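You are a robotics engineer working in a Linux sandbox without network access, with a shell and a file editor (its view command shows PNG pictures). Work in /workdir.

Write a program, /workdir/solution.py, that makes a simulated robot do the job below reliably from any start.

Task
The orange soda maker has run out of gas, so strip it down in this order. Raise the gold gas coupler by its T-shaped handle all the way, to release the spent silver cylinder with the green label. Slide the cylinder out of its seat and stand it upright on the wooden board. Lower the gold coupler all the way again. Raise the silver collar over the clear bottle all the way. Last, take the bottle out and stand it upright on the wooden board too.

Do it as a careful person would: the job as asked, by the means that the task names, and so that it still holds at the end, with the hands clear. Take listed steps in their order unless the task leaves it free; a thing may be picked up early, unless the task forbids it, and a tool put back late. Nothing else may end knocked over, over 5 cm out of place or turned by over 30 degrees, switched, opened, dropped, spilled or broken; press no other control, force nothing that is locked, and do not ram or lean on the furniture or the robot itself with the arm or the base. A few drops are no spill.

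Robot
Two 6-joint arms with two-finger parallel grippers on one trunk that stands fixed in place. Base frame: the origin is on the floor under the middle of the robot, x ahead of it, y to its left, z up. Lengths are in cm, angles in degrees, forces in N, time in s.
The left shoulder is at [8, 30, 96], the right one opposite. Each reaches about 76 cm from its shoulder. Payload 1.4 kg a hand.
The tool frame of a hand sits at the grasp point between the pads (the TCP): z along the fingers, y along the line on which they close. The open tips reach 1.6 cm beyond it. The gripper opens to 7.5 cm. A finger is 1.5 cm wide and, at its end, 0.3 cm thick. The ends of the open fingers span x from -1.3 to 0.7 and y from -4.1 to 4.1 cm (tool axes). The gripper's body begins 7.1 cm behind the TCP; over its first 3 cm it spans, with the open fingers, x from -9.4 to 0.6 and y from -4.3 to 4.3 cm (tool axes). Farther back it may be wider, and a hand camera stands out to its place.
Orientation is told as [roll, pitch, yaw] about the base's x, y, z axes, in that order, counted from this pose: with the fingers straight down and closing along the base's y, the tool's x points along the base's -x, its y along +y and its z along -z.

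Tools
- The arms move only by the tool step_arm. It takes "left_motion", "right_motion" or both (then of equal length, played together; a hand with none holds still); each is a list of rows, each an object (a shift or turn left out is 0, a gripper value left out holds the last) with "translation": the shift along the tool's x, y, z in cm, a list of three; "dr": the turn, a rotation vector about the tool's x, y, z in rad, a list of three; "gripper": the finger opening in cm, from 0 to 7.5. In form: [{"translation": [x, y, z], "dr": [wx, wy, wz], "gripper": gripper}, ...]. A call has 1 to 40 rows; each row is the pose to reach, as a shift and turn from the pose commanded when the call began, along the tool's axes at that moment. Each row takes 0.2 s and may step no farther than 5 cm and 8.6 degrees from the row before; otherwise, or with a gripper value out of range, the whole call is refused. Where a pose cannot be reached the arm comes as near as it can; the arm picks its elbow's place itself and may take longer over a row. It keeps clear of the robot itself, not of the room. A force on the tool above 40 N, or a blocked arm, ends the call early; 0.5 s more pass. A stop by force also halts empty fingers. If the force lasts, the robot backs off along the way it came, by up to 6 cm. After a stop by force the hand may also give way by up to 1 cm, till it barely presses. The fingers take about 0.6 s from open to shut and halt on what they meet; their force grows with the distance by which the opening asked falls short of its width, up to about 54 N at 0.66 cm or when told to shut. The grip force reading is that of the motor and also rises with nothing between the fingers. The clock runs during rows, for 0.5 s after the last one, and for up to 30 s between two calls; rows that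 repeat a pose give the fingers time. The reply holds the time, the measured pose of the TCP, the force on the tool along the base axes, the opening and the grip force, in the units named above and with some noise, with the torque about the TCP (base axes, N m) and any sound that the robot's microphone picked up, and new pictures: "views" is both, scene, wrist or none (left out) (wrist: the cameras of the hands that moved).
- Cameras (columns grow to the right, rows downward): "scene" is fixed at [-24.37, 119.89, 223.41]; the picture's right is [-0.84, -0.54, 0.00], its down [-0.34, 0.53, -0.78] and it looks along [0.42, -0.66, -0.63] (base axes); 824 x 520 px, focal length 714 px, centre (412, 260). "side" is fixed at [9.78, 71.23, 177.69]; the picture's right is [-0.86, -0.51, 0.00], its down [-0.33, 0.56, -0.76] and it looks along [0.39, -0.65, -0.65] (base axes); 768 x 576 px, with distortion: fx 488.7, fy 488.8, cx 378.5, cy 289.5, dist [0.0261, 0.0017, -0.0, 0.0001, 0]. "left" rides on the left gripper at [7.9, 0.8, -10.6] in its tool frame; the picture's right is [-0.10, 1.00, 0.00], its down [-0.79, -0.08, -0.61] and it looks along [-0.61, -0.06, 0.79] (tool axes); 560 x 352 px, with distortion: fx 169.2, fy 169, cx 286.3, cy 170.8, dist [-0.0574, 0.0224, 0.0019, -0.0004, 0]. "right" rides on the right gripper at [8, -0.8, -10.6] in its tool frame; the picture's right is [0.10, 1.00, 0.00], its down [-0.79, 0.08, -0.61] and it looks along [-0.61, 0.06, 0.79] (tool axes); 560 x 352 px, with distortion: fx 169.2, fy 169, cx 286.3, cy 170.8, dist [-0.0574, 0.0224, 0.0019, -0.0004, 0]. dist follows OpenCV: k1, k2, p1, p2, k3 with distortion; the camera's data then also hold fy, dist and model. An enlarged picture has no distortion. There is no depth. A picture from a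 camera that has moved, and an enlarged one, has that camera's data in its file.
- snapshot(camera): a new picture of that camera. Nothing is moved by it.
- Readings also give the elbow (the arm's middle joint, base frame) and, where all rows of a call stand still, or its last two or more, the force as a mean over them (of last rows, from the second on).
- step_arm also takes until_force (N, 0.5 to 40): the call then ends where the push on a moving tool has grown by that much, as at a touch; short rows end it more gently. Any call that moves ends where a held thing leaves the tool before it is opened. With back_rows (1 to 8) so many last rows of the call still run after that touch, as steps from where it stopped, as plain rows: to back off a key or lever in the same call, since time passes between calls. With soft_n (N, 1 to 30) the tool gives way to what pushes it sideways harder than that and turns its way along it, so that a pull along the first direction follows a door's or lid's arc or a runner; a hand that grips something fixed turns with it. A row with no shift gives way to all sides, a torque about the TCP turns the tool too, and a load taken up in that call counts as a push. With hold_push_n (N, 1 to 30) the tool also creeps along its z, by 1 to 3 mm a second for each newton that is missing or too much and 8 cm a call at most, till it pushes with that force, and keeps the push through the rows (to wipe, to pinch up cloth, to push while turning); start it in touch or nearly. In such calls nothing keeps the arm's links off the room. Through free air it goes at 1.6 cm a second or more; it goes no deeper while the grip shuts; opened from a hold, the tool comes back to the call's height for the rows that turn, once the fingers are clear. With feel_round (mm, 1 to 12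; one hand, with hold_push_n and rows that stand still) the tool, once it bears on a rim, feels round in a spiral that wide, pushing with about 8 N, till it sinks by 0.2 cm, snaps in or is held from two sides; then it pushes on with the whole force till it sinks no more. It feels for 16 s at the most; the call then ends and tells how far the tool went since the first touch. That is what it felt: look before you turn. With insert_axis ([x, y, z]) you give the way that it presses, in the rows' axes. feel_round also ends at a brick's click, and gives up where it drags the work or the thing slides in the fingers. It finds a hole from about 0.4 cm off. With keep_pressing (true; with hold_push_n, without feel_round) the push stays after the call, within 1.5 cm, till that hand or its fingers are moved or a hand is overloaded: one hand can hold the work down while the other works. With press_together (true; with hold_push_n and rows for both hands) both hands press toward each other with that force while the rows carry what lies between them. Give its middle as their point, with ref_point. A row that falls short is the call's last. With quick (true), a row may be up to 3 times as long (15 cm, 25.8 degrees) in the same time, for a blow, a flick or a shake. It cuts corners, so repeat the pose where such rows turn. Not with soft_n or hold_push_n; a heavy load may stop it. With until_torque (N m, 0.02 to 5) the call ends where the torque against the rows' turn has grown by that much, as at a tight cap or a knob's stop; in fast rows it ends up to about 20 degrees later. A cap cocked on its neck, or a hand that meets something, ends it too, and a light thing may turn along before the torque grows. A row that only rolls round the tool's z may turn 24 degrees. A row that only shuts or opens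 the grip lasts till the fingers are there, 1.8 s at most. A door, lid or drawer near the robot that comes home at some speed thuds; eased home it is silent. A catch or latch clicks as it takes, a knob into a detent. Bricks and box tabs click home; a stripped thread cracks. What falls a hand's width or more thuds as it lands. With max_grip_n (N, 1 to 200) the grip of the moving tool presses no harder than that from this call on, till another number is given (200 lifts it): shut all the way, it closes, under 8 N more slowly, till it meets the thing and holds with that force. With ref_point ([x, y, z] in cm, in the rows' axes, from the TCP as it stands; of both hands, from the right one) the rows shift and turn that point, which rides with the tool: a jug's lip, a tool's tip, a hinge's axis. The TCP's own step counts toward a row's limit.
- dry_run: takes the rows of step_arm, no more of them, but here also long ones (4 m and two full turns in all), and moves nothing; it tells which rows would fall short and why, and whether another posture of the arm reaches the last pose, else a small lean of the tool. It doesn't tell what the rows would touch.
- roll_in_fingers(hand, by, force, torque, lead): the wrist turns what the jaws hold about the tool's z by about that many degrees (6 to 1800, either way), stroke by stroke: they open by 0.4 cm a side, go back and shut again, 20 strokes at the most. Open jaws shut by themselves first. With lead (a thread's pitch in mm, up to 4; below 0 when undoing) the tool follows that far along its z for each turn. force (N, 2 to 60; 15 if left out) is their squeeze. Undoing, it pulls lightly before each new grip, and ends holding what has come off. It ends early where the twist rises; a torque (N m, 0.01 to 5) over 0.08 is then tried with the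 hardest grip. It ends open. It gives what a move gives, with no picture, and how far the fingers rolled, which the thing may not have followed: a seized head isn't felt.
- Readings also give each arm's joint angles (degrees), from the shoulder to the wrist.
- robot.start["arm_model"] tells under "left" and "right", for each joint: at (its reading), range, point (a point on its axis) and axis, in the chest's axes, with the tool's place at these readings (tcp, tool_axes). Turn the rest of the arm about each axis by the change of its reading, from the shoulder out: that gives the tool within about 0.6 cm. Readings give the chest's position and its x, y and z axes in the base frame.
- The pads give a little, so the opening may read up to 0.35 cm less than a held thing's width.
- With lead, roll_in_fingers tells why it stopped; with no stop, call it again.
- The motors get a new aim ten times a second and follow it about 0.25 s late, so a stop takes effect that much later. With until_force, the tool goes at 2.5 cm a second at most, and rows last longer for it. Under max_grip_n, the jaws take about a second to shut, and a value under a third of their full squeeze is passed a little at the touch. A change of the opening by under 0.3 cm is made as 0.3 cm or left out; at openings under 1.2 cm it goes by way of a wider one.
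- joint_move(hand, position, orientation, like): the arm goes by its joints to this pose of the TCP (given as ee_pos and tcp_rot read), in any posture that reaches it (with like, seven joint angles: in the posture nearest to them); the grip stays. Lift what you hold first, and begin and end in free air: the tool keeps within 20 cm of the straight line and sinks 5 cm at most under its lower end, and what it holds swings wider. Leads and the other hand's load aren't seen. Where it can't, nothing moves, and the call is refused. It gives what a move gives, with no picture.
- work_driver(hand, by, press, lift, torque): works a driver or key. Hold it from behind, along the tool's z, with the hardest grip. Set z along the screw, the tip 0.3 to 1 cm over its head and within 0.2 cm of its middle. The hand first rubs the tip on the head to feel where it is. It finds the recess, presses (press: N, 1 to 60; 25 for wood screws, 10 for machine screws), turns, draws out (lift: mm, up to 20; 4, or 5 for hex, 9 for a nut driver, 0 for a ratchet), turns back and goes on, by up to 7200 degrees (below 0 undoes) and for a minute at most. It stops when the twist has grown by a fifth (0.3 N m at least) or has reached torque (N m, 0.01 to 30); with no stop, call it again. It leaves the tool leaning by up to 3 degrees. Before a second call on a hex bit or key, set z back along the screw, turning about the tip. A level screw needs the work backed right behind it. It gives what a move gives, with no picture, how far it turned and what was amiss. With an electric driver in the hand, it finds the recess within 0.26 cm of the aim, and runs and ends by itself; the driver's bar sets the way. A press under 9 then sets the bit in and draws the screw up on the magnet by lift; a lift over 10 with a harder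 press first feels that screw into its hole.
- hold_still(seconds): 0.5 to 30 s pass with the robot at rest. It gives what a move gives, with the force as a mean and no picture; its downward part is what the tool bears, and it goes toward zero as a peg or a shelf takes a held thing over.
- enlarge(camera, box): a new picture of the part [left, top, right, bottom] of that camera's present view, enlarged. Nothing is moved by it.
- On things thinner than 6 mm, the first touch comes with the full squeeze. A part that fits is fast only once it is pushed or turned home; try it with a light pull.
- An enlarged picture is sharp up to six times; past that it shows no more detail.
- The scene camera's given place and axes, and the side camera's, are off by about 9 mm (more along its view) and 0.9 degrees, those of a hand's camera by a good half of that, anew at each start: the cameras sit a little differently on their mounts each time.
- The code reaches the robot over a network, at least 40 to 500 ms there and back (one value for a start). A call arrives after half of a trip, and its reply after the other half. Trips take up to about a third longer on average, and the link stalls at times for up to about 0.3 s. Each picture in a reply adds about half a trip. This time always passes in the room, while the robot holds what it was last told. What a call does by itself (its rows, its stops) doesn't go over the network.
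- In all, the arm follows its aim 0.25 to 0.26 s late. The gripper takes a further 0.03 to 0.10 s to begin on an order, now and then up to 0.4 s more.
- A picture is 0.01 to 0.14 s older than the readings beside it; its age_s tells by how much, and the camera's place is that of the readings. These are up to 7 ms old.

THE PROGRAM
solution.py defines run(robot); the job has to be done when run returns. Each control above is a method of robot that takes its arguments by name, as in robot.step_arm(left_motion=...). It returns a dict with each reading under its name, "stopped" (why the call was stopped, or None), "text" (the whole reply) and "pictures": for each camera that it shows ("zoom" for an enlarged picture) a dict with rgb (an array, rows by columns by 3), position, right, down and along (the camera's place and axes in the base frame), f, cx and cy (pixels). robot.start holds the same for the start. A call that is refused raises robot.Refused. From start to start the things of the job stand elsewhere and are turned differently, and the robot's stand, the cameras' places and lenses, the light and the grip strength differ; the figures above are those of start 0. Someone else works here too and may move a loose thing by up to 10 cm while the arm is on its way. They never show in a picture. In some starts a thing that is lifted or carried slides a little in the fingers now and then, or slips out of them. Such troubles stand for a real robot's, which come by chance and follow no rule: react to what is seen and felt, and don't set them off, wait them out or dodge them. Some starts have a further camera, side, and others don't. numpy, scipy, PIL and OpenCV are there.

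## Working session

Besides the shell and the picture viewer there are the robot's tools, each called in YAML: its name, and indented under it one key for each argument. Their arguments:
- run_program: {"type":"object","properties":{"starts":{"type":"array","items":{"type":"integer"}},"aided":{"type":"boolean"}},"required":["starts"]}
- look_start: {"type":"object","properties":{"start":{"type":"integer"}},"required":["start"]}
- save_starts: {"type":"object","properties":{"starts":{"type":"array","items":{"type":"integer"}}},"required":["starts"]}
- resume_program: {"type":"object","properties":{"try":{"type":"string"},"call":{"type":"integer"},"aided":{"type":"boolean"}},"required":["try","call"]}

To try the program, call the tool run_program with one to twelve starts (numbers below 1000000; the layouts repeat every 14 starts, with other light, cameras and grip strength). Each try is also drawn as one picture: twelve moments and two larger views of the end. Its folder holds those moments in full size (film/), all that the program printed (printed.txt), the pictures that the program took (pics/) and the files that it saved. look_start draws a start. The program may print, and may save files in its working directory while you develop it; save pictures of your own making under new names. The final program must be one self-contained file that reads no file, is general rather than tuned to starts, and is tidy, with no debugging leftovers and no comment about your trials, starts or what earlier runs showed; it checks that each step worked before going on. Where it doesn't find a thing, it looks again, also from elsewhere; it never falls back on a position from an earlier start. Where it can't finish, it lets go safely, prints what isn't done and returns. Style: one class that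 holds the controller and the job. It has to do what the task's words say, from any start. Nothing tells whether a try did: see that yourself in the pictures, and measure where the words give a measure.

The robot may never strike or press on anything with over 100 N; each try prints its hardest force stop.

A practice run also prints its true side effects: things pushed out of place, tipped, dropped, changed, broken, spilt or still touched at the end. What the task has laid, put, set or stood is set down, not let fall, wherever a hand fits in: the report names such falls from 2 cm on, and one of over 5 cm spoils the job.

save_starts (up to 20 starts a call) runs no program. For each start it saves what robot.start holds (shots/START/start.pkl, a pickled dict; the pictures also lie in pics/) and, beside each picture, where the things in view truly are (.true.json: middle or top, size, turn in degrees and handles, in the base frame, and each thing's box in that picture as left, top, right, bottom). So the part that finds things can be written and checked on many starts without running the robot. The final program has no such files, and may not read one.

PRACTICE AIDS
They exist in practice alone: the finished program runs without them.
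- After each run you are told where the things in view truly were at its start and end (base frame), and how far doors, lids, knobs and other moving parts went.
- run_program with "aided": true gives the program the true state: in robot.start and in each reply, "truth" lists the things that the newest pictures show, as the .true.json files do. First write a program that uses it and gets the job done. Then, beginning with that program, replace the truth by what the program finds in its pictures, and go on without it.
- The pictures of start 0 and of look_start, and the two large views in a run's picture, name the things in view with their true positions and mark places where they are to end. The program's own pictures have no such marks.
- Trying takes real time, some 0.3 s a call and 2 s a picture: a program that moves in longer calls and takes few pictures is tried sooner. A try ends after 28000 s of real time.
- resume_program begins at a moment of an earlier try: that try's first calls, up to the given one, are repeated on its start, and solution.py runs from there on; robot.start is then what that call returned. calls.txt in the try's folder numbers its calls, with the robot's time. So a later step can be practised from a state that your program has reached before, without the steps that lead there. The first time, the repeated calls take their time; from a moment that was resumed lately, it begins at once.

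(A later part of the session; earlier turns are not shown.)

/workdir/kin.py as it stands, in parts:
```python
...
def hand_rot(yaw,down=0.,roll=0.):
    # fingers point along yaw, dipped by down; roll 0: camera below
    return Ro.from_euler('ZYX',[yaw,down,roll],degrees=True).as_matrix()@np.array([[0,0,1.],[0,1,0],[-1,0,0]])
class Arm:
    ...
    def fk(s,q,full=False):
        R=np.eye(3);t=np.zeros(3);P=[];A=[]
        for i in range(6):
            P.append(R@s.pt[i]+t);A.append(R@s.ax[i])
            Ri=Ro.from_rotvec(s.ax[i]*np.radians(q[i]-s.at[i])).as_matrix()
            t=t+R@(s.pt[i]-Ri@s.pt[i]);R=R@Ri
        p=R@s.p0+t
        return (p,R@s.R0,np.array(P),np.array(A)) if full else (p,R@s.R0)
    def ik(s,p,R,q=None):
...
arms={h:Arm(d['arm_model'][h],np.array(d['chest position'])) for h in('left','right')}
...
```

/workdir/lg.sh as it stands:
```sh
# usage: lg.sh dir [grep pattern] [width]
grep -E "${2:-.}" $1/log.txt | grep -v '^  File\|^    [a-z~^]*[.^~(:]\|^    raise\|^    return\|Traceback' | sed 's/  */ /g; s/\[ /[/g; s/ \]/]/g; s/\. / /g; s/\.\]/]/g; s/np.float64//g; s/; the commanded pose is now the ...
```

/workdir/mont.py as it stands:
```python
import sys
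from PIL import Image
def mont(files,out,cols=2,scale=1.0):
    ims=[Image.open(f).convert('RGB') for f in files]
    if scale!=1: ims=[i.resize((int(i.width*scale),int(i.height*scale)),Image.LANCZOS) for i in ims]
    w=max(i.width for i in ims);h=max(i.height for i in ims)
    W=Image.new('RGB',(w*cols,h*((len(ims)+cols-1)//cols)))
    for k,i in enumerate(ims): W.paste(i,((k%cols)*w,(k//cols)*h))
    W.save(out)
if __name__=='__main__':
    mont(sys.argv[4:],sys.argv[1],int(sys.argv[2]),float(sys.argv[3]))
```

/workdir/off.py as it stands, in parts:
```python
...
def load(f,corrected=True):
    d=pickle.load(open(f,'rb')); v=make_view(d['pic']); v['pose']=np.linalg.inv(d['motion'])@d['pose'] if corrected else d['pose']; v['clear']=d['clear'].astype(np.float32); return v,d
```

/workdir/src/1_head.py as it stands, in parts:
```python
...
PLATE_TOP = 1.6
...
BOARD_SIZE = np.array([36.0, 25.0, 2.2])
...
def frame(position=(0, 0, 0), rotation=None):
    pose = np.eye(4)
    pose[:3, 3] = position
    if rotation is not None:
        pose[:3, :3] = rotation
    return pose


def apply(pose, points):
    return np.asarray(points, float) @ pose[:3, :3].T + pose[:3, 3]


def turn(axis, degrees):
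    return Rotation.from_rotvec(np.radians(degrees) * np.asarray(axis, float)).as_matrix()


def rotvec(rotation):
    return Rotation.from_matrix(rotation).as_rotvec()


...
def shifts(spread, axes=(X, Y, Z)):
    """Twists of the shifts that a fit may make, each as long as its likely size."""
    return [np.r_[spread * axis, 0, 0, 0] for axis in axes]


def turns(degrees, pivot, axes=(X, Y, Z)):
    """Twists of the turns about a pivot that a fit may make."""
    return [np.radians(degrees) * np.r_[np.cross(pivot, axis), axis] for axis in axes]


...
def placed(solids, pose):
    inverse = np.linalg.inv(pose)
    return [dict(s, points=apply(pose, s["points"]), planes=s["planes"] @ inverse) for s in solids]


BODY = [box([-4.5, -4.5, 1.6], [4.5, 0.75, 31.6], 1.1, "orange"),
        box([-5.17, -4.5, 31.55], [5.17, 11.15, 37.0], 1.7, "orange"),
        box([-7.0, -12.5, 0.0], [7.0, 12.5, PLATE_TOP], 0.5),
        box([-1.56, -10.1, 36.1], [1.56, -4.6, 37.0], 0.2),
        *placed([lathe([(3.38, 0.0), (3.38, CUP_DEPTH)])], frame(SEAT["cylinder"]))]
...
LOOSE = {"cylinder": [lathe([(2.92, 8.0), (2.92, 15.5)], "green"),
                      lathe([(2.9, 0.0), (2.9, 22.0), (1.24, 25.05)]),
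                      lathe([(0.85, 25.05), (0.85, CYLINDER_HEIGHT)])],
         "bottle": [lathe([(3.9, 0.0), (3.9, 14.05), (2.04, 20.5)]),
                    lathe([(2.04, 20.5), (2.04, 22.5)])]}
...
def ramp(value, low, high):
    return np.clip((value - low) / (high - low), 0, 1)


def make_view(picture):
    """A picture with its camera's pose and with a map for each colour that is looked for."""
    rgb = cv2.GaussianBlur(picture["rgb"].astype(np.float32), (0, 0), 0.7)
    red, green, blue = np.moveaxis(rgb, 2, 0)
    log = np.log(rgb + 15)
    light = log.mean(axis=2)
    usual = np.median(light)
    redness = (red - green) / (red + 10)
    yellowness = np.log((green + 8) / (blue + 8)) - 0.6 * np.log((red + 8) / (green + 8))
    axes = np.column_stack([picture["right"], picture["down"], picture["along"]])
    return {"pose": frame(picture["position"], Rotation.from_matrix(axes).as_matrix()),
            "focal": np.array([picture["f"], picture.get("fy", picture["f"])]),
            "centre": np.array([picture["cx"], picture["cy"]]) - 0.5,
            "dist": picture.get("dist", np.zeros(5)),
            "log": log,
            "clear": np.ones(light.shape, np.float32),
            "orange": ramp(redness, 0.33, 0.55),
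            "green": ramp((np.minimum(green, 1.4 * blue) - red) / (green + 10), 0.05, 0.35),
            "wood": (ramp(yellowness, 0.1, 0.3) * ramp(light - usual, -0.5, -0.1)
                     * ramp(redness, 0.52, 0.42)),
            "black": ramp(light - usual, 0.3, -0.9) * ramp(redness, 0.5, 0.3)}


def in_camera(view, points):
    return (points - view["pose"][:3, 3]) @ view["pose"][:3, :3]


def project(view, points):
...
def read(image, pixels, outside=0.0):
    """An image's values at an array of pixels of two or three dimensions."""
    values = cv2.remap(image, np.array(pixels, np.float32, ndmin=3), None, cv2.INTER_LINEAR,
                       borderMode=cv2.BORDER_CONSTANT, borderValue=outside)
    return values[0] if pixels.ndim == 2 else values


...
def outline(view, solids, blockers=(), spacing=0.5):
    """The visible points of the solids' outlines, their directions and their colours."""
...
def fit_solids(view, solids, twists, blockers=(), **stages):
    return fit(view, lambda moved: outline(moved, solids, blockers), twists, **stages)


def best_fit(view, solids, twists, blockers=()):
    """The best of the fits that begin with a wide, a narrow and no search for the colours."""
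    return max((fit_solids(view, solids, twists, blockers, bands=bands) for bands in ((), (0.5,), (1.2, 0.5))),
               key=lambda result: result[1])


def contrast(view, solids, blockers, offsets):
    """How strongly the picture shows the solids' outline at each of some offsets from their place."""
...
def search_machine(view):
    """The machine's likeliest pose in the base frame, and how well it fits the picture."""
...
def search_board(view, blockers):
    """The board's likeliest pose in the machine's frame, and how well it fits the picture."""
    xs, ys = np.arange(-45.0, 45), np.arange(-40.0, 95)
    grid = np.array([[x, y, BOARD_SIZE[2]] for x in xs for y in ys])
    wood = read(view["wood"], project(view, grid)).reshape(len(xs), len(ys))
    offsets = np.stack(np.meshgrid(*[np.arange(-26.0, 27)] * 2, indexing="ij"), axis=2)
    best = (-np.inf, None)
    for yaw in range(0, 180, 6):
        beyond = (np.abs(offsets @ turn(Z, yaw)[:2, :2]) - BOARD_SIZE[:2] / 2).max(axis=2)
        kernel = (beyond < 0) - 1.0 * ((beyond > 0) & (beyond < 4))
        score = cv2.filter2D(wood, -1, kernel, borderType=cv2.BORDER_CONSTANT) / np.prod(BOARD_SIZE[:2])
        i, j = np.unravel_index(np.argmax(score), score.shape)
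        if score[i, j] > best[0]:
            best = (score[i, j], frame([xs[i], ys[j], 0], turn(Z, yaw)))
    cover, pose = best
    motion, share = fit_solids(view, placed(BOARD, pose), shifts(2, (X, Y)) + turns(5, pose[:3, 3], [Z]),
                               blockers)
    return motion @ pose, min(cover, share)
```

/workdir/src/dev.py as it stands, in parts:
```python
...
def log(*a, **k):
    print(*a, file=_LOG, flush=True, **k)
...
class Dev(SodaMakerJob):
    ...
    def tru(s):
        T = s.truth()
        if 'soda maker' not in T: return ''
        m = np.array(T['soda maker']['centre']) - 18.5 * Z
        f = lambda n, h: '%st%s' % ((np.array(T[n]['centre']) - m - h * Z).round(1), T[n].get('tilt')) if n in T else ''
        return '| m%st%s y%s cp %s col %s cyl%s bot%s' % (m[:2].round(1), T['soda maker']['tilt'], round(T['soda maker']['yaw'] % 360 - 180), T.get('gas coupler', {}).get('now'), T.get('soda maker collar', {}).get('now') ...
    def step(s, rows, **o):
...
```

```bash
cd /workdir && sh lg.sh runs/023_start2 '.' 190 | tail -22 | head -17; for s in 5 9; do sh lg.sh runs/023_start$s '.' 170 | tail -16 | head -9; done; ls runs/023_start5/fit07* runs/023_start9/fit08* runs/023_start8/fit07*
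```

```text
177 341s l n1 [-5.8 7.2 22.9] [-10 -12 0] lag [0.3 0.1 -0.3] F[-4 3 -1] w5.97 | m[63.4 -9.4]t0 y2 cp -0.0 col 0.03 cyl[5.2 39.8 2.2]t0 bot[-0.2 6.2 1.5]t0
 fit177_37 share 0.84 moved [0.2 0.6 -0.2] [-0.1 -0.4 0.2] 0.2s
178 342s l n2 [-3.9 7 22.8] [-10 -12 0] lag [0.3 -0.1 -0.3] F[-1 0 -1] w5.97 | m[63.4 -9.4]t0 y2 cp -0.0 col 0.03 cyl[5.2 39.8 2.2]t0 bot[-0.2 6.2 1.5]t0
179 344s l n5 [0 6.2 22.9] [-10 -12 0] lag [0.2 -0.1 -0.5] F[-9 7 -2] w5.97 | m[63.4 -9.4]t0 y2 cp -0.0 col 0.03 cyl[5.2 39.8 2.2]t0 bot[-0.2 6.2 1.5]t0
180 346s l n1 [0.1 6.2 22.9] [-10 -12 0] lag [0.2 -0 -0.4] F[-2 1 0] w4.10 | m[63.4 -9.4]t0 y2 cp -0.0 col 0.03 cyl[5.2 39.8 2.2]t0 bot[-0.2 5.9 1.7]t1
181 347s l n1 [0.1 6.2 22.9] [-10 -12 0] lag [0.2 -0.1 -0.4] F[-3 2 -1] w4.10 | m[63.4 -9.4]t0 y2 cp -0.0 col 0.03 cyl[5.2 39.8 2.2]t0 bot[-0.2 5.9 1.7]t1
 fit181_38 share 0.74 moved [-0.4 0 -0.2] [1.2 -0.8 0.3] 0.0s
 done pick [-0.3 6.2 1.4] | m[63.4 -9.4]t0 y2 cp -0.0 col 0.03 cyl[5.2 39.8 2.2]t0 bot[-0.2 5.9 1.7]t1
182 348s l n3 [0.1 6.1 23] [-10 -11 1] lag [-0.1 0.2 1.8] F[-3 2 -2] w4.10 | m[63.4 -9.4]t0 y2 cp -0.0 col 0.03 cyl[5.2 39.8 2.2]t0 bot[-0.3 6 1.7]t2
 done hop [-0.6 6.3 1.5] | m[63.4 -9.4]t0 y2 cp -0.0 col 0.03 cyl[5.2 39.8 2.2]t0 bot[-0.3 6 1.7]t2
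183 350s l n2 [0.1 6 23.3] [-10 -11 1] lag [-0.2 0.3 2.3] F[-2 2 -3] w4.10 | m[63.4 -9.4]t0 y2 cp -0.0 col 0.04 cyl[5.2 39.8 2.2]t0 bot[-0.2 6 2]t2
 done hop [-0.6 6.2 1.9] | m[63.4 -9.4]t0 y2 cp -0.0 col 0.04 cyl[5.2 39.8 2.2]t0 bot[-0.2 6 2]t2
184 351s l n2 [0.1 6 23.7] [-10 -12 0] lag [-0.3 0.4 2.5] F[-3 3 -3] w4.10 | m[63.4 -9.4]t0 y2 cp -0.0 col 0.04 cyl[5.2 39.8 2.2]t0 bot[-0.2 5.9 2.3]t1
 done hop [-0.5 6.1 2.2] | m[63.4 -9.4]t0 y2 cp -0.0 col 0.04 cyl[5.2 39.8 2.2]t0 bot[-0.2 5.9 2.3]t1
 done hover {'cylinder': 13.0, 'bottle': 2.6} [-0.5 6.1 2.2] | m[63.4 -9.4]t0 y2 cp -0.0 col 0.04 cyl[5.2 39.8 2.2]t0 bot[-0.2 5.9 2.3]t1
185 353s l n8 [-4.1 9 25.2] [-10 -13 0] lag [-3.6 2.4 1] F[-4 3 -2] w1.75 !! stopped in row 5 (left hand): the held thing left the tool | m[63.4 -9.4]t0 y2 cp -0.0 col 0.04 cyl[5.2 39.8 2.2]
!! setback in hop stopped in row 5 (left hand): the held thing left the tool
>> pick left cylinder -60.89094866539193 7.5 @70
>> grasp left cylinder 7.5 [0.5 -0.9 0] @70
71 130s l n1 [-32.8 40 20.9] [-20 40 2] lag [0.1 0 -0] F[1 -1 -2] w7.48 | m[62.8 -4.5]t0 y-2 cp 5.19 col 4.5 cyl[-12.3 7.3 -0]t0 bot[0.2 6.2 1.5]t0
72 133s l n9 [-18 18.7 14.7] [-60 0 0] lag [-0.1 -0.3 -0.3] F[-1 -1 3] w7.48 | m[62.8 -4.5]t0 y-2 cp 5.19 col 4.5 cyl[-12.3 7.3 -0]t0 bot[0.2 6.2 1.5]t0
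73 134s l n1 [-18.1 18.3 14.4] [-61 0 0] lag [-0.1 -0.2 -0.3] F[0 1 1] w7.48 | m[62.8 -4.5]t0 y-2 cp 5.19 col 4.5 cyl[-12.3 7.3 -0]t0 bot[0.2 6.2 1.5]t0
74 134s l n1 [-18.1 18.3 14.4] [-61 0 0] lag [-0.1 -0.2 -0.3] F[-1 0 1] w7.48 | m[62.8 -4.5]t0 y-2 cp 5.19 col 4.5 cyl[-12.3 7.3 -0]t0 bot[0.2 6.2 1.5]t0
 fit074_14 share 0.46 moved [0.4 -0.5 -0.2] [4.8 1.9 -0] 0.2s
 fit074_15 share 0.31 moved [0.2 -0.7 0] [0 0 0] 0.1s
!! setback in find_standing the cylinder does not stand where it was
>> pick left cylinder -70.44795466943339 7.5 @76
>> grasp left cylinder 7.5 [0.3 -0.9 0] @76
77 142s l n1 [-25.7 42.4 25] [-21 41 -10] lag [0.1 -0 -0.1] F[0 0 -1] w7.48 | m[52.7 -9.3]t0 y-1 cp 5.2 col 4.5 cyl[-11.6 7.4 -0]t0 bot[0.1 6.2 1.5]t0
78 145s l n10 [-15.4 19.6 14.7] [-70 0 0] lag [-0.2 -0.3 -0.4] F[-3 1 1] w7.48 | m[52.7 -9.3]t0 y-1 cp 5.2 col 4.5 cyl[-11.6 7.4 -0]t0 bot[0.1 6.2 1.5]t0
79 146s l n1 [-15.5 19.3 14.4] [-70 0 0] lag [-0.3 -0.3 -0.4] F[1 1 2] w7.48 | m[52.7 -9.3]t0 y-1 cp 5.2 col 4.5 cyl[-11.6 7.4 -0]t0 bot[0.1 6.2 1.5]t0
80 147s l n1 [-15.5 19.3 14.4] [-70 0 0] lag [-0.3 -0.3 -0.4] F[1 0 2] w7.48 | m[52.7 -9.3]t0 y-1 cp 5.2 col 4.5 cyl[-11.6 7.4 -0]t0 bot[0.1 6.2 1.5]t0
 fit080_14 share 0.45 moved [-0 -1.4 0.7] [2.7 -4.6 -2.4] 0.2s
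 fit080_15 share 0.40 moved [-3.7 3.4 0] [0 -0 0] 0.1s
!! setback in find_standing the cylinder does not stand where it was
runs/023_start5/fit070_13.jpg
runs/023_start5/fit070_13.pkl
runs/023_start5/fit074_14.jpg
runs/023_start5/fit074_14.pkl
runs/023_start5/fit074_15.jpg
runs/023_start5/fit074_15.pkl
runs/023_start8/fit074_13.jpg
runs/023_start8/fit074_13.pkl
runs/023_start9/fit080_14.jpg
runs/023_start9/fit080_14.pkl
runs/023_start9/fit080_15.jpg
runs/023_start9/fit080_15.pkl
```

```bash
cd /workdir && python mont.py a.png 2 0.7 runs/023_start5/fit074_14.jpg runs/023_start5/fit074_15.jpg runs/023_start9/fit080_14.jpg runs/023_start9/fit080_15.jpg runs/023_start8/fit074_13.jpg runs/023_start5/fit070_13.jpg
```

```text
(no output)
```

View /workdir/a.png

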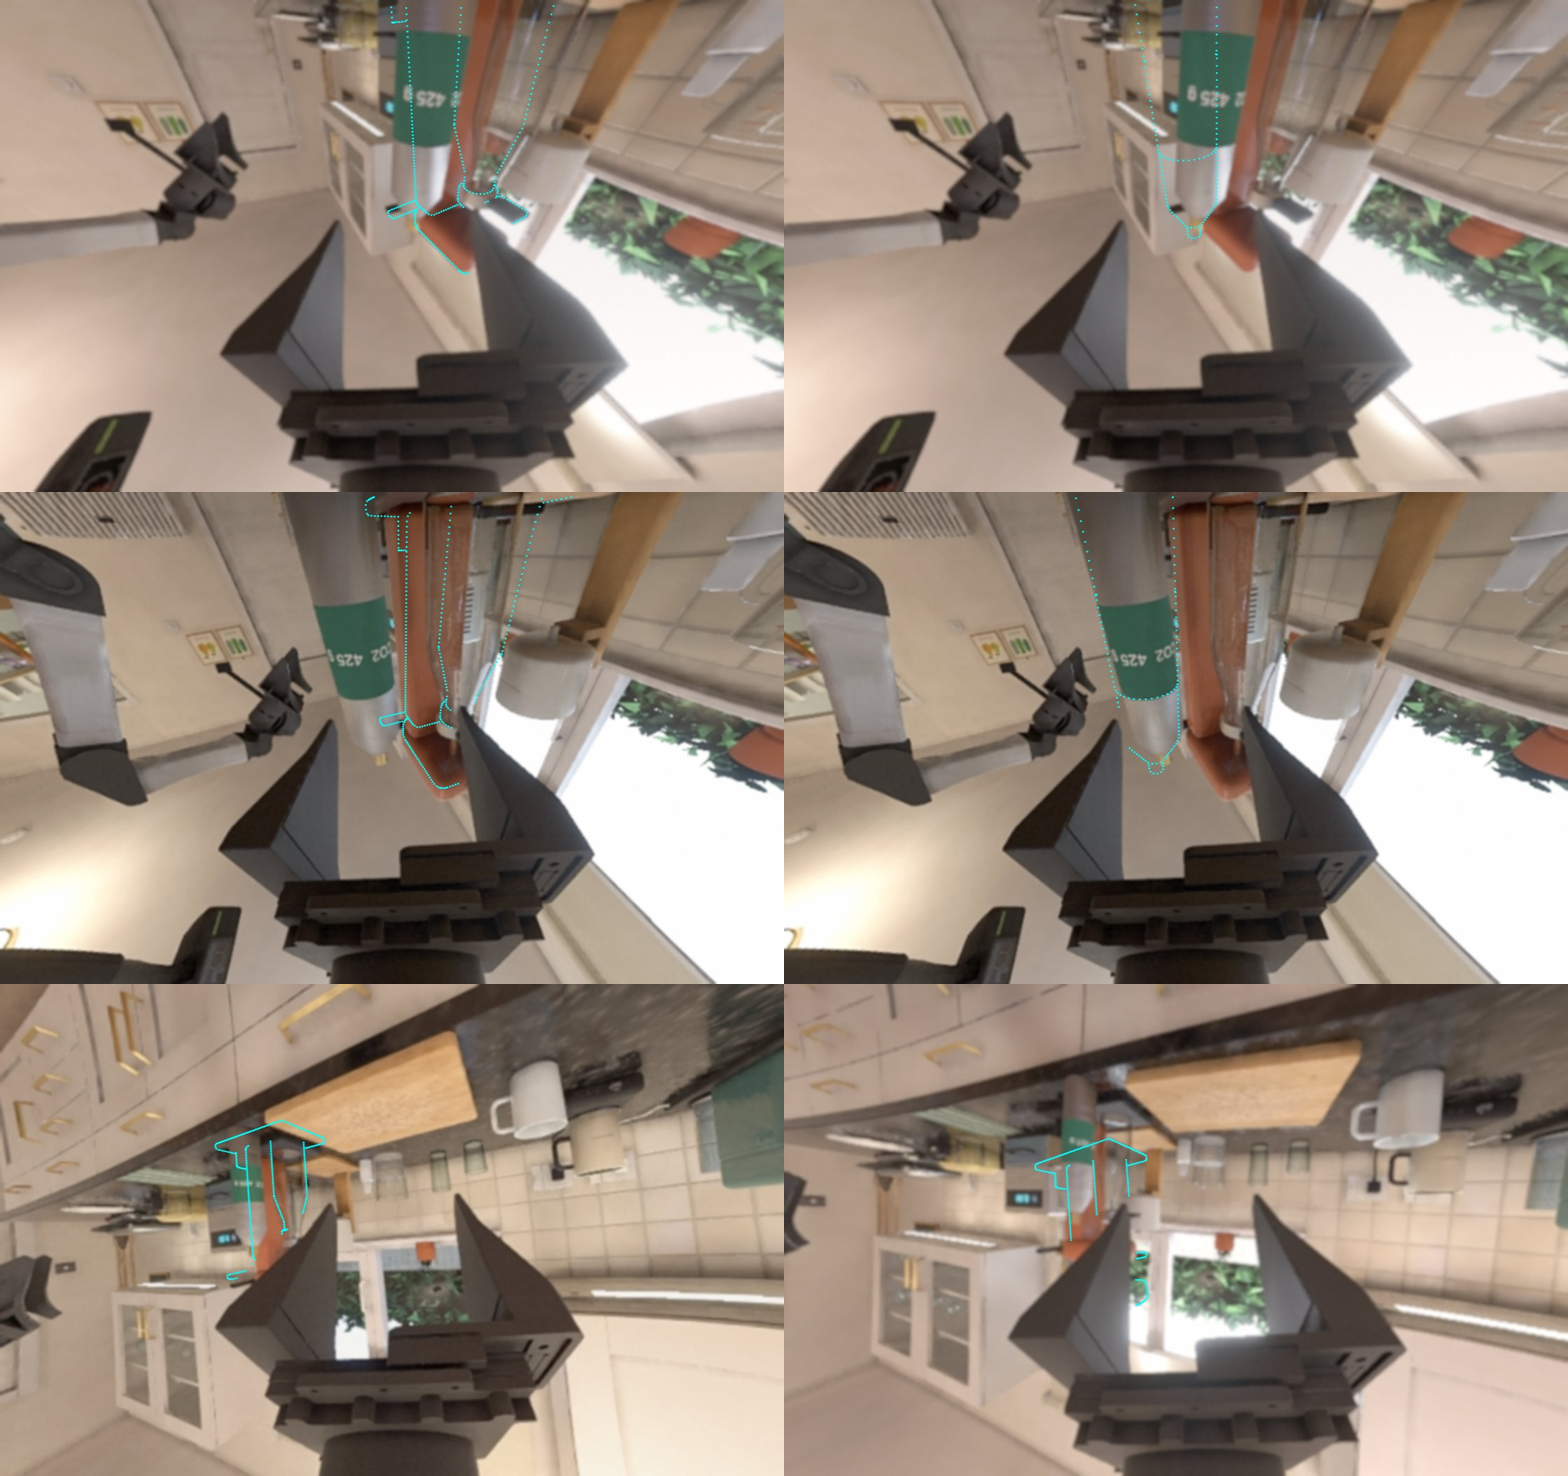

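```bash
cd /workdir && ls runs/023_*/fix*.pkl | sed 's/runs.023_//' | tr '\n' ' '; cat > t10.py <<'EOF'
import glob,pickle,time,sys
exec(open('src/1_head.py').read())
np.set_printoptions(precision=1,suppress=True,linewidth=170)
ims=[]
for f in sorted(glob.glob('runs/023_*/fix*.pkl')):
    d=pickle.load(open(f,'rb')); T=d['T']; v=make_view(d['pic']); t=time.time()
    pose,q=search_machine(v)
    m=np.array(T['soda maker']['centre'])-18.5*Z; M=frame(m,turn(Z,T['soda maker']['yaw']-180))
    v['pose']=np.linalg.inv(pose)@v['pose']
    b,bq=search_board(v,BODY)
    tb=apply(np.linalg.inv(M),T['wooden board']['centre'])
    print(f[9:],'q%.2f'%q,pose[:3,3]-m,np.degrees(rotvec(pose[:3,:3]@M[:3,:3].T)),'board err',(b[:3,3]-tb)[:2],round((np.degrees(rotvec(b[:3,:3])[2])-T['wooden board']['yaw']+90)%180-90),'q%.2f'%bq,'%.1fs'%(time.time()-t))
    u=project(v,np.array([[0,15,10.]]))[0].astype(int); s=v['focal'][0]/in_camera(v,np.array([[0,15,10.]]))[0,2]
    r=int(48*s); im=cv2.getRectSubPix(d['pic']['rgb'],(2*r,int(1.6*r)),tuple(map(float,u)))
    ims.append((f,cv2.resize(im,(400,320),interpolation=cv2.INTER_CUBIC)))
sel=[im for f,im in ims if not f.endswith(('001_scene.pkl','001_side.pkl'))][:12]
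while len(sel)%4: sel.append(0*sel[0])
cv2.imwrite('a.png',np.vstack([np.hstack(sel[i:i+4]) for i in range(0,len(sel),4)])[:,:,::-1])
EOF
python t10.py
```

```text
start0/fix001_scene.pkl start0/fix001_side.pkl start0/fix070_scene.pkl start0/fix070_side.pkl start0/fix088_scene.pkl start0/fix088_side.pkl start0/fix191_scene.pkl start0/fix191_side.pkl start2/fix001_scene.pkl start2/fix001_side.pkl start2/fix073_scene.pkl start2/fix073_side.pkl start2/fix095_scene.pkl start2/fix095_side.pkl start3/fix001_scene.pkl start3/fix001_side.pkl start5/fix001_scene.pkl start5/fix001_side.pkl start5/fix069_scene.pkl start5/fix069_side.pkl start6/fix001_scene.pkl start6/fix001_side.pkl start7/fix001_scene.pkl start7/fix001_side.pkl start8/fix001_scene.pkl start8/fix001_side.pkl start8/fix073_scene.pkl start8/fix073_side.pkl start9/fix001_scene.pkl start9/fix001_side.pkl start9/fix075_scene.pkl start9/fix075_side.pkl start0/fix001_scene.pkl q0.61 [ 0.8 -0.6  2.8] [-0.8 -0.5  0.4] board err [ 0.4 -0.3] 0 q0.26 0.4s
start0/fix001_side.pkl q0.60 [ 0.2  1.1 -0.1] [0.2 0.2 0.5] board err [ 0.2 -0.1] 0 q0.27 0.4s
start0/fix070_scene.pkl q0.39 [-1.   0.3  3.7] [-1.2  1.2  0.3] board err [ 1.4 -0.8] 0 q0.27 0.8s
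start0/fix070_side.pkl q0.44 [ 0.6  1.  -0.1] [ 0.2 -0.5  0.4] board err [-0.1  0. ] 1 q0.27 0.5s
start0/fix088_scene.pkl q0.56 [ 0.7 -0.8  2.9] [-0.9 -0.5  0.5] board err [ 0.4 -0.2] 0 q0.30 0.3s
start0/fix088_side.pkl q0.62 [ 0.2  1.1 -0.1] [0.2 0.1 0.8] board err [ 0.4 -0. ] 0 q0.30 0.4s
start0/fix191_scene.pkl q0.62 [ 1.  -1.2  2.5] [-1.  -0.3 -0. ] board err [ 0.  -0.1] 0 q0.29 0.3s
start0/fix191_side.pkl q0.68 [ 0.3  1.  -0.1] [0.2 0.1 0.6] board err [ 0.2 -0. ] -1 q0.28 0.4s
start2/fix001_scene.pkl q0.48 [-0.  -1.2  1.4] [-0.5 -0.2 -0.9] board err [0.6 1.8] 0 q0.53 0.4s
start2/fix001_side.pkl q0.51 [-1.6  1.3  1.3] [-0.2  0.  -1. ] board err [-0.3 -0.3] 0 q0.76 0.5s
start2/fix073_scene.pkl q0.54 [-0.  -1.3  1.5] [-0.3 -0.4 -0.8] board err [-0.1  0.7] -1 q0.53 0.5s
start2/fix073_side.pkl q0.41 [-2.   2.6  1.8] [ 0.4 -0.  -0.2] board err [ 0.1 -0.9] 0 q0.77 0.4s
start2/fix095_scene.pkl q0.54 [-0.  -1.2  1.4] [-0.4 -0.3 -0.7] board err [0.6 1.7] 0 q0.49 0.6s
start2/fix095_side.pkl q0.51 [-1.6  1.3  1.3] [-0.4  0.  -0.7] board err [-0.2 -0.3] 1 q0.73 0.4s
start3/fix001_scene.pkl q0.71 [-1.5  1.   0.9] [0.4 0.5 0.4] board err [ 0.1 -0.2] 0 q0.70 0.3s
start3/fix001_side.pkl q0.63 [-0.5 -0.3  0.8] [-0.3  0.  -0.3] board err [ 0.  -0.2] 0 q0.71 0.4s
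start5/fix001_scene.pkl q0.50 [ 1.3 -1.   1.5] [-0.2 -0.5 -0.1] board err [0.4 0. ] 0 q0.40 0.5s
start5/fix001_side.pkl q0.49 [-1.2 -0.6  1.1] [-0.6  0.3 -0.6] board err [-0.2 -0.3] 0 q0.44 0.4s
start5/fix069_scene.pkl q0.52 [ 1.3 -1.   1.3] [-0.2 -0.5 -0.1] board err [0.4 0.1] 2 q0.40 0.5s
start5/fix069_side.pkl q0.45 [-1.2 -0.7  1. ] [-0.7  0.2 -0.8] board err [-0.3 -0.3] 3 q0.43 0.4s
start6/fix001_scene.pkl q0.28 [ 0.   1.3 -0. ] [0.2 0.1 0.2] board err [0.8 1. ] 0 q0.34 0.5s
start6/fix001_side.pkl q0.47 [-0.1 -0.  -1. ] [-0.4  0.1 -0.4] board err [-0.4 -0.3] 1 q0.31 0.5s
start7/fix001_scene.pkl q0.62 [ 2. -0.  2.] [ 0.  -1.2  0.8] board err [ 0.6 -0.1] 0 q0.73 0.5s
start7/fix001_side.pkl q0.61 [-0.7  0.2  0.4] [-0.7  0.1 -0.1] board err [ 0.3 -0.2] 0 q0.62 0.5s
start8/fix001_scene.pkl q0.64 [-0.1 -0.3 -0.1] [ 0.  -0.4 -0. ] board err [ 0.6 -0.1] -1 q0.65 0.4s
start8/fix001_side.pkl q0.49 [ 0.3 -0.1  0.1] [-0.3  0.  -0.1] board err [0.3 0.5] 0 q0.51 0.6s
start8/fix073_scene.pkl q0.49 [-0.5 -0.1 -0.1] [0.1 0.3 0.7] board err [ 1.4 -0.1] 0 q0.65 0.5s
start8/fix073_side.pkl q0.50 [ 0.3 -0.1  0. ] [-0.3  0.1  0.1] board err [0.5 0.6] 1 q0.53 0.4s
start9/fix001_scene.pkl q0.52 [-1.3  1.2 -1.3] [-0.2  0.6  0.7] board err [ 0.4 -0.1] -1 q0.21 0.5s
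start9/fix001_side.pkl q0.58 [-1.   1.6  0.6] [-0.3  0.  -0.5] board err [-0.2 -0.5] 1 q0.38 0.5s
start9/fix075_scene.pkl q0.16 [-6.3  8.   3.2] [ 0.3  0.3 28.6] board err [15.4 -8.8] -27 q0.24 0.5s
start9/fix075_side.pkl q0.53 [-1.3  1.6  0.6] [-0.2  0.8  0. ] board err [ 0.4 -0.4] 1 q0.38 0.5s
```

View /workdir/a.png

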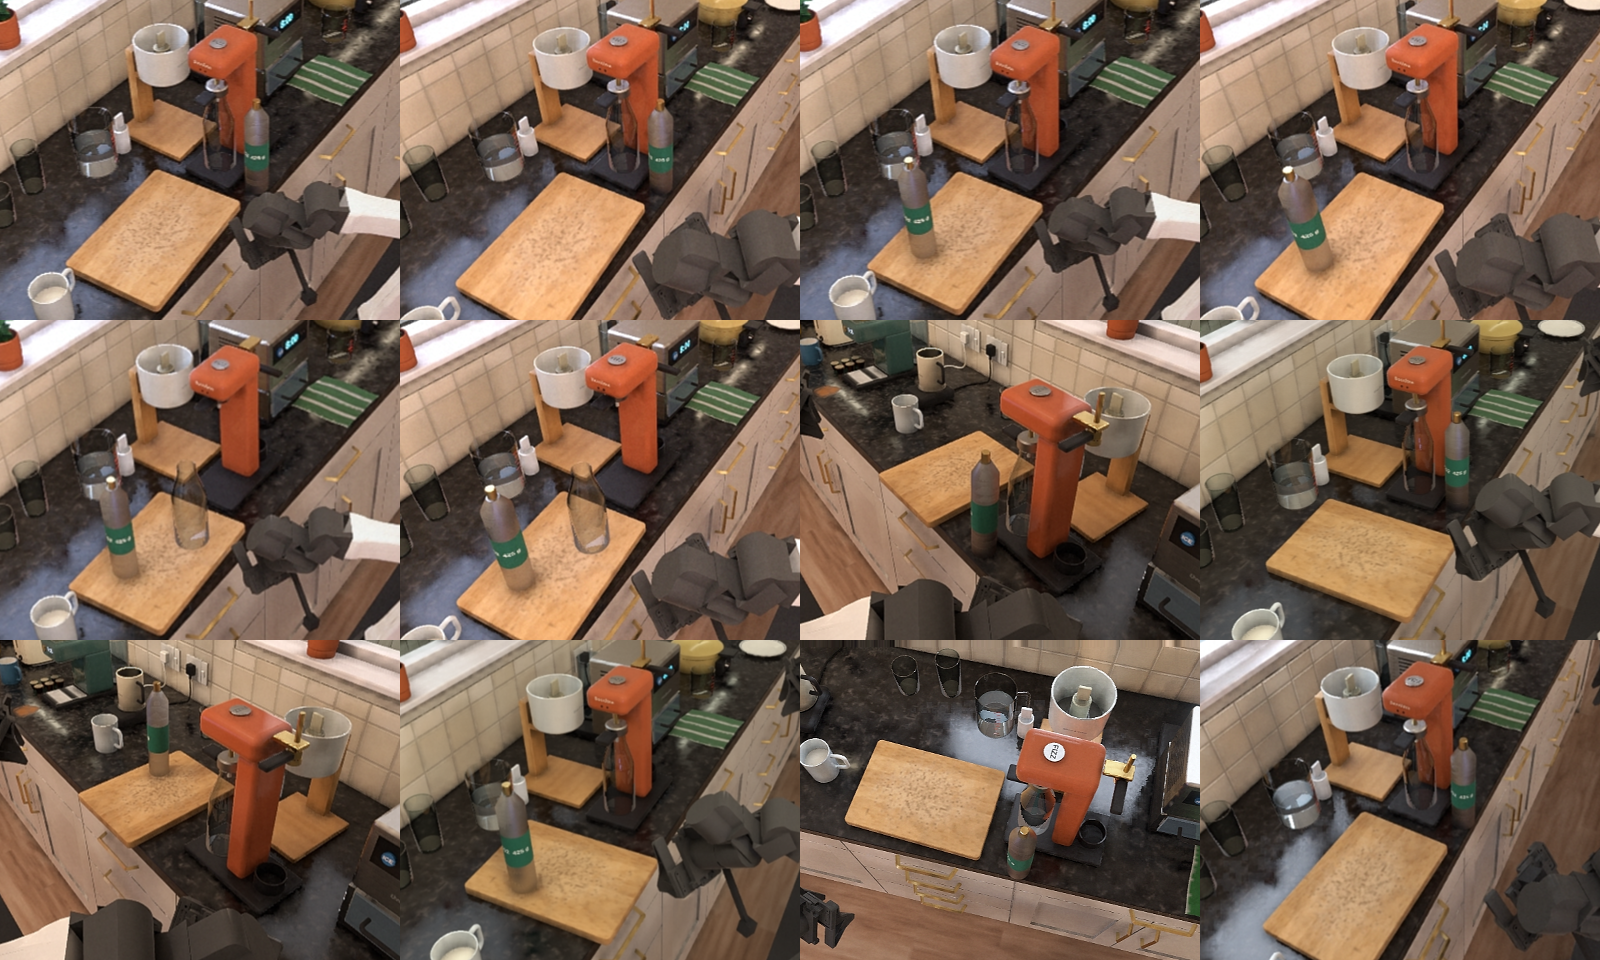

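```bash
cd /workdir && ls shots/0 shots/0/pics; cat > t11.py <<'EOF'
import glob,pickle,json
exec(open('src/1_head.py').read())
np.set_printoptions(precision=2,suppress=True,linewidth=170)
def feats(pic,P):
    v=make_view(pic); rgb=cv2.GaussianBlur(pic['rgb'].astype(np.float32),(0,0),2)
    u=project(v,np.array(P,float)); c=np.median(read(rgb,u),axis=0); r,g,b=c
    light=np.log(c+15).mean()-np.median(v['log'].mean(axis=2))
    return np.array([(r-g)/(r+10),np.log((g+8)/(b+8))-0.6*np.log((r+8)/(g+8)),light,np.log((g+8)/(b+8))/np.log((r+8)/(g+8))])
for s in range(14):
    st=pickle.load(open(f'shots/{s}/start.pkl','rb'))
    for cam in('scene','side'):
        if cam not in st['pictures']: continue
        t=json.load(open(glob.glob(f'shots/{s}/**/*{cam}*.true.json',recursive=True)[0])); T={x['name']:x for x in (t if isinstance(t,list) else t['things'])}
        if 'wooden board' not in T: print(s,cam,'no board'); continue
        b=np.array(T['wooden board']['centre']); m=np.array(T['soda maker']['centre'])
        pic=st['pictures'][cam]
        print(s,cam,np.round(pic['position']).astype(int),'board',feats(pic,[b+[x,y,1] for x in(0,4,8) for y in(-6,0,6)]),'head',feats(pic,[m+[x,y,18] for x in(-2,2) for y in(-2,0,8)]))
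EOF
python t11.py
```

```text
shots/0:
pics
start.pkl

shots/0/pics:
000_left.json
000_left.png
000_left.true.json
000_right.json
000_right.png
000_right.true.json
000_scene.json
000_scene.png
000_scene.true.json
000_side.json
000_side.png
000_side.true.json
0 scene [-24 120 223] board [0.21 0.12 0.44 1.12] head [0.48 0.   0.05 0.61]
0 side [ 10  71 178] board [0.23 0.16 0.39 1.21] head [ 0.46 -0.    0.06  0.6 ]
1 scene [ -6 -55 166] board [0.22 0.23 0.34 1.53] head [ 0.33 -0.08  0.25  0.4 ]
1 side [ 17  80 166] board [0.22 0.26 0.4  1.63] head [0.43 0.02 0.11 0.64]
2 scene [  7 -57 168] board [0.24 0.21 0.29 1.35] head [0.46 0.01 0.04 0.61]
2 side [  5  98 186] board [0.21 0.25 0.39 1.69] head [0.44 0.06 0.09 0.71]
3 scene [ 51  -2 211] board [0.25 0.21 0.74 1.34] head [0.53 0.1  0.39 0.74]
3 side [ 22  55 189] board [0.24 0.21 0.52 1.39] head [0.49 0.09 0.21 0.73]
4 scene [  3  74 216] board [0.23 0.21 0.52 1.38] head [0.47 0.06 0.17 0.7 ]
4 side [ 67  88 222] board [0.25 0.19 0.62 1.25] head [0.5  0.06 0.21 0.69]
5 scene [ 17   1 208] board [0.2  0.14 0.51 1.21] head [0.46 0.01 0.1  0.61]
5 side [ 20  74 182] board [0.19 0.16 0.45 1.33] head [0.45 0.01 0.08 0.61]
6 scene [  2 -56 164] board [0.17 0.16 0.33 1.48] head [ 0.16 -0.17  0.5  -0.37]
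6 side [  6 104 181] board [0.19 0.13 0.36 1.21] head [ 0.39 -0.01  0.02  0.59]
7 scene [ 24  15 207] board [0.23 0.21 0.71 1.37] head [0.5  0.09 0.28 0.72]
7 side [-26 122 210] board [0.24 0.2  0.37 1.33] head [ 0.48  0.02 -0.05  0.64]
8 scene [ -8  76 205] board [0.23 0.24 0.42 1.5 ] head [0.47 0.05 0.15 0.68]
8 side [  1 -39 181] board [0.24 0.22 0.23 1.4 ] head [ 0.39 -0.17  0.15  0.26]
9 scene [-26  87 192] board [0.21 0.18 0.27 1.37] head [0.27 0.02 0.12 0.66]
9 side [  4 126 232] board [0.24 0.16 0.49 1.19] head [ 0.47 -0.01  0.15  0.58]
10 scene [ 38   1 213] board [0.2  0.19 0.57 1.44] head [0.46 0.04 0.24 0.66]
10 side [  8  88 211] board [0.18 0.18 0.54 1.52] head [ 0.47 -0.    0.2   0.6 ]
11 scene [ -2  67 170] board [0.23 0.22 0.29 1.45] head [0.36 0.01 0.12 0.63]
11 side [-46 113 209] board [0.23 0.23 0.43 1.5 ] head [0.33 0.12 0.01 0.9 ]
12 scene [  9 -63 164] board [0.23 0.2  0.27 1.38] head [0.41 0.02 0.01 0.63]
12 side [-13  99 181] board [0.26 0.2  0.32 1.24] head [0.49 0.05 0.05 0.67]
13 scene [-35 121 206] board [0.24 0.22 0.28 1.4 ] head [ 0.43 -0.02  0.05  0.57]
13 side [ 17 -64 168] board [0.21 0.25 0.28 1.66] head [ 0.44  0.1  -0.05  0.76]
```

```bash
cd /workdir && python - <<'EOF'
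p='src/1_head.py'; s=open(p).read()
s=s.replace("ramp(yellowness, 0.1, 0.3) * ramp(light - usual, -0.5, -0.1)\n                     * ramp(redness, 0.52, 0.42)","ramp(yellowness, 0.04, 0.16) * ramp(light - usual, -0.4, 0.0)\n                     * ramp(redness, 0.45, 0.35)")
s=s.replace("(beyond < 0) - 1.0 * ((beyond > 0)","(beyond < 0) - 1.3 * ((beyond > 0)")
open(p,'w').write(s)
EOF
cat > t10.py <<'EOF'
import glob,pickle,time,sys
exec(open('src/1_head.py').read())
np.set_printoptions(precision=1,suppress=True,linewidth=170)
def level(board,P):
    P=np.asarray(P,float); on=(np.abs(apply(np.linalg.inv(board),P)[...,:2])<BOARD_SIZE[:2]/2).all(axis=-1)
    return np.maximum(on*BOARD_SIZE[2],(np.abs(P[...,:2])<[7,12.5]).all(axis=-1)*PLATE_TOP)
def search_thing(view,name,near,board,blockers):
    tile=np.array([[x,y,0] for x in np.arange(-3,3,.5) for y in np.arange(-3,3,.5)])
    feet,scores=[],[]
    for x in range(-12,13,6):
        for y in range(-12,13,6):
            c=np.r_[near[:2]+[x,y],0]; P=c+tile; P[:,2]=level(board,P); c[2]=level(board,c)
            solids=placed(LOOSE[name],frame(c))
            seen=len(outline(view,solids,blockers)[0])/max(1,len(outline(view,solids)[0]))
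            feet.append(P); scores.append(contrast(view,solids,blockers,P-c)*np.sqrt(seen))
    feet,scores=np.vstack(feet),np.concatenate(scores); out=[]
    for _ in range(4):
        i=np.argmax(scores); f=feet[i]; sc=scores[i]; scores[np.linalg.norm(feet-f,axis=1)<2.5]=-1
        m,share=fit_solids(view,placed(LOOSE[name],frame(f)),shifts(.5,(X,Y))+shifts(.2,[Z]),blockers,bands=())
        out.append((apply(m,f),sc,share))
    return out
for f in sorted(glob.glob(sys.argv[1])):
    d=pickle.load(open(f,'rb')); T=d['T']; v=make_view(d['pic']); t=time.time()
    if 'fix001' in f and len(sys.argv)>2: continue
    pose,q=search_machine(make_view(pickle.load(open(re.sub(r'fix\d+','fix001',f),'rb'))['pic']))
    m=np.array(T['soda maker']['centre'])-18.5*Z; M=frame(m,turn(Z,T['soda maker']['yaw']-180)); Mi=np.linalg.inv(M)
    v['pose']=np.linalg.inv(pose)@v['pose']
    tr={n:apply(Mi,np.array(T[k]['centre'])-h*Z) for n,k,h in(('cylinder','gas cylinder',13.6),('bottle','soda bottle',11.25))}
    oth=lambda n:[s for k in tr if k!=n for s in placed(LOOSE[k],frame(tr[k]))]
    mo,sh=best_fit(v,BODY,shifts(1,(X,Y))+turns(2,0*Z,[Z]),oth(''))
    v['pose']=np.linalg.inv(mo)@v['pose']
    b,bq=search_board(v,BODY+oth(''))
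    tb=apply(Mi,T['wooden board']['centre'])
    print(f[14:-4],'sh%.2f'%sh,'board',(b[:3,3]-tb)[:2],'q%.2f'%bq,end=' ')
    for n in tr:
        o=search_thing(v,n,tr[n]+[4,-3,0],b,BODY+oth(n))
        print('|',n[:3],tr[n][:2].round().astype(int),' '.join('%.1f:%.2f/%.2f'%(np.linalg.norm((p-tr[n])[:2]),sc,s) for p,sc,s in o[:3]),end=' ')
    print('%.1fs'%(time.time()-t))
EOF
python t10.py 'runs/023_*/fix*.pkl' x
```

```text
0/fix070_scene sh0.61 board [0.8 0. ] q0.80 | cyl [-12   7] 0.6:0.73/0.89 2.6:0.54/0.59 4.9:0.50/0.44 | bot [0 6] 3.3:0.39/0.43 0.6:0.38/0.53 8.3:0.35/0.48 0.9s
0/fix070_side sh0.73 board [ 0.2 -0. ] q0.74 | cyl [-12   7] 0.1:0.72/0.89 2.4:0.53/0.56 3.1:0.52/0.63 | bot [0 6] 0.2:0.36/0.52 3.3:0.35/0.37 7.0:0.35/0.38 1.0s
0/fix088_scene sh0.64 board [0.8 0.1] q0.74 | cyl [ 1 42] 1.3:0.61/0.83 5.6:0.49/0.54 1.6:0.39/0.53 | bot [0 6] 3.3:0.39/0.47 0.6:0.37/0.54 6.6:0.35/0.35 1.0s
0/fix088_side sh0.72 board [ 0.3 -0. ] q0.73 | cyl [ 1 42] 0.5:0.61/0.80 3.5:0.44/0.46 6.9:0.33/0.46 | bot [0 6] 0.2:0.37/0.52 3.5:0.36/0.38 7.0:0.34/0.36 0.9s
0/fix191_scene sh0.67 board [ 0.6 -0.1] q0.75 | cyl [ 2 42] 1.1:0.62/0.82 5.4:0.49/0.57 1.1:0.42/0.53 | bot [-5 26] 0.8:0.39/0.74 1.4:0.31/0.57 7.4:0.30/0.35 1.0s
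0/fix191_side sh0.74 board [ 0.2 -0. ] q0.73 | cyl [ 2 42] 0.5:0.58/0.83 1.9:0.46/0.62 5.9:0.37/0.38 | bot [-5 26] 0.5:0.39/0.77 1.4:0.30/0.57 7.6:0.30/0.37 1.1s
2/fix073_scene sh0.73 board [0.2 0.9] q0.64 | cyl [-11   7] 0.1:0.66/0.83 2.7:0.52/0.51 1.7:0.41/0.65 | bot [0 6] 0.9:0.30/0.69 1.8:0.28/0.58 15.6:0.28/0.21 1.1s
2/fix073_side sh0.73 board [ 0.  -0.3] q0.84 | cyl [-11   7] 0.2:0.70/0.86 6.1:0.55/0.50 2.8:0.52/0.59 | bot [0 6] 0.2:0.38/0.52 3.3:0.31/0.32 9.3:0.30/0.36 1.0s
2/fix095_scene sh0.71 board [0.1 1.7] q0.51 | cyl [ 6 40] 0.7:0.70/0.78 2.9:0.60/0.56 8.1:0.55/0.48 | bot [0 6] 1.0:0.30/0.71 5.9:0.29/0.24 15.6:0.28/0.23 1.0s
2/fix095_side sh0.75 board [ 0.1 -0.3] q0.83 | cyl [ 6 40] 0.5:0.65/0.89 2.2:0.51/0.60 5.5:0.47/0.45 | bot [0 6] 0.2:0.38/0.58 3.1:0.32/0.35 4.3:0.30/0.30 1.0s
5/fix069_scene sh0.67 board [0.3 0.1] q0.76 | cyl [-13   7] 0.1:0.59/0.83 2.5:0.33/0.35 17.8:0.33/0.39 | bot [0 6] 0.1:0.37/0.47 8.0:0.30/0.58 3.1:0.29/0.47 1.0s
5/fix069_side sh0.72 board [-0.3 -0.3] q0.93 | cyl [-13   7] 0.2:0.71/0.87 1.7:0.53/0.63 3.4:0.53/0.48 | bot [0 6] 7.3:0.37/0.36 0.8:0.36/0.52 3.9:0.35/0.43 1.0s
8/fix073_scene sh0.70 board [ 0.4 -0.1] q0.71 | cyl [-12   7] 0.1:0.72/0.88 2.9:0.52/0.59 1.8:0.52/0.62 | bot [0 6] 1.0:0.36/0.51 5.6:0.35/0.50 9.3:0.32/0.48 1.0s
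8/fix073_side sh0.79 board [0.5 0.5] q0.55 | cyl [-12   7] 0.0:0.61/0.79 1.8:0.41/0.44 2.6:0.35/0.46 | bot [0 6] 0.9:0.27/0.62 4.1:0.26/0.26 6.6:0.25/0.38 1.1s
9/fix075_scene sh0.56 board [ 0.3 -0.9] q0.49 | cyl [-12   7] 6.7:0.33/0.28 0.2:0.32/0.43 4.6:0.30/0.28 | bot [0 6] 4.9:0.28/0.51 0.2:0.27/0.44 11.1:0.27/0.35 1.0s
9/fix075_side sh0.74 board [-0.2 -0.4] q0.90 | cyl [-12   7] 0.1:0.68/0.81 2.1:0.54/0.64 3.9:0.50/0.61 | bot [0 6] 0.1:0.38/0.58 2.7:0.35/0.43 6.5:0.34/0.44 1.1s
```

```bash
cd /workdir && cat off.py; cat > t12.py <<'EOF'
from kin import *
np.set_printoptions(precision=0,suppress=True,linewidth=170)
for p,yaw,dip in(([30,35,114],-20,38),([22,52,108],55,45),([24,52,102],50,50),([26,48,100],35,60),([28,44,102],20,60),([20,56,100],60,60)):
    q,e=arms['left'].ik(np.array(p,float),hand_rot(yaw,dip)); pc,Rc,P,A=arms['left'].fk(q,True)
    print(p,yaw,dip,'e%.2f'%e,q,'elbow',P[2],'wrist',P[3],P[4])
import pickle
for s in (0,4,9):
    st=pickle.load(open(f'shots/{s}/start.pkl','rb')); print(st['left_ee_pos'],st['left_tcp_rot'],st['chest position'])
EOF
python t12.py; python mont.py a.png 2 0.9 runs/023_start9/pics/*scene*.png 2>&1 | tail -1; ls runs/023_start9/pics | head -8
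```

```text
exec(open('/workdir/src/1_head.py').read())
import pickle,glob,sys
np.set_printoptions(precision=2,suppress=True,linewidth=200)
def load(f,corrected=True):
    d=pickle.load(open(f,'rb')); v=make_view(d['pic']); v['pose']=np.linalg.inv(d['motion'])@d['pose'] if corrected else d['pose']; v['clear']=d['clear'].astype(np.float32); return v,d
[30, 35, 114] -20 38 e0.00 [-31. -25.  96.  70.  52. -37.] elbow [ -2.  25. 120.] wrist [ 16.  36. 133.] [ 23.  40. 130.]
[22, 52, 108] 55 45 e0.00 [-54. -28. 111.  52.  91.   1.] elbow [ -0.  22. 119.] wrist [ 14.  41. 128.] [ 19.  47. 126.]
[24, 52, 102] 50 50 e0.01 [-51. -24. 121.  43.  89.  -1.] elbow [  1.  23. 120.] wrist [ 16.  43. 123.] [ 21.  49. 120.]
[26, 48, 100] 35 60 e0.00 [-43. -19. 118.  51.  86.  -7.] elbow [  1.  26. 121.] wrist [ 20.  43. 123.] [ 25.  48. 119.]
[28, 44, 102] 20 60 e0.00 [-35. -19. 114.  57.  83. -13.] elbow [  0.  26. 121.] wrist [ 21.  40. 125.] [ 27.  44. 121.]
[20, 56, 100] 60 60 e0.02 [-62. -13. 114.  49.  89.  -2.] elbow [  4.  27. 122.] wrist [ 16.  49. 123.] [ 19.  55. 119.]
[39.81, 30.14, 88.58] [-0.2, -0.4, 0.0] [0.0, 0.01, 95.99]
[39.74, 29.76, 88.47] [-0.4, -0.1, -0.5] [0.01, -0.0, 96.01]
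[30.95, 29.78, 88.62] [-0.3, -1.1, -0.6] [-0.0, 0.01, 96.0]
000_left.json
000_left.png
000_right.json
000_right.png
000_scene.json
000_scene.png
000_side.json
000_side.png
```

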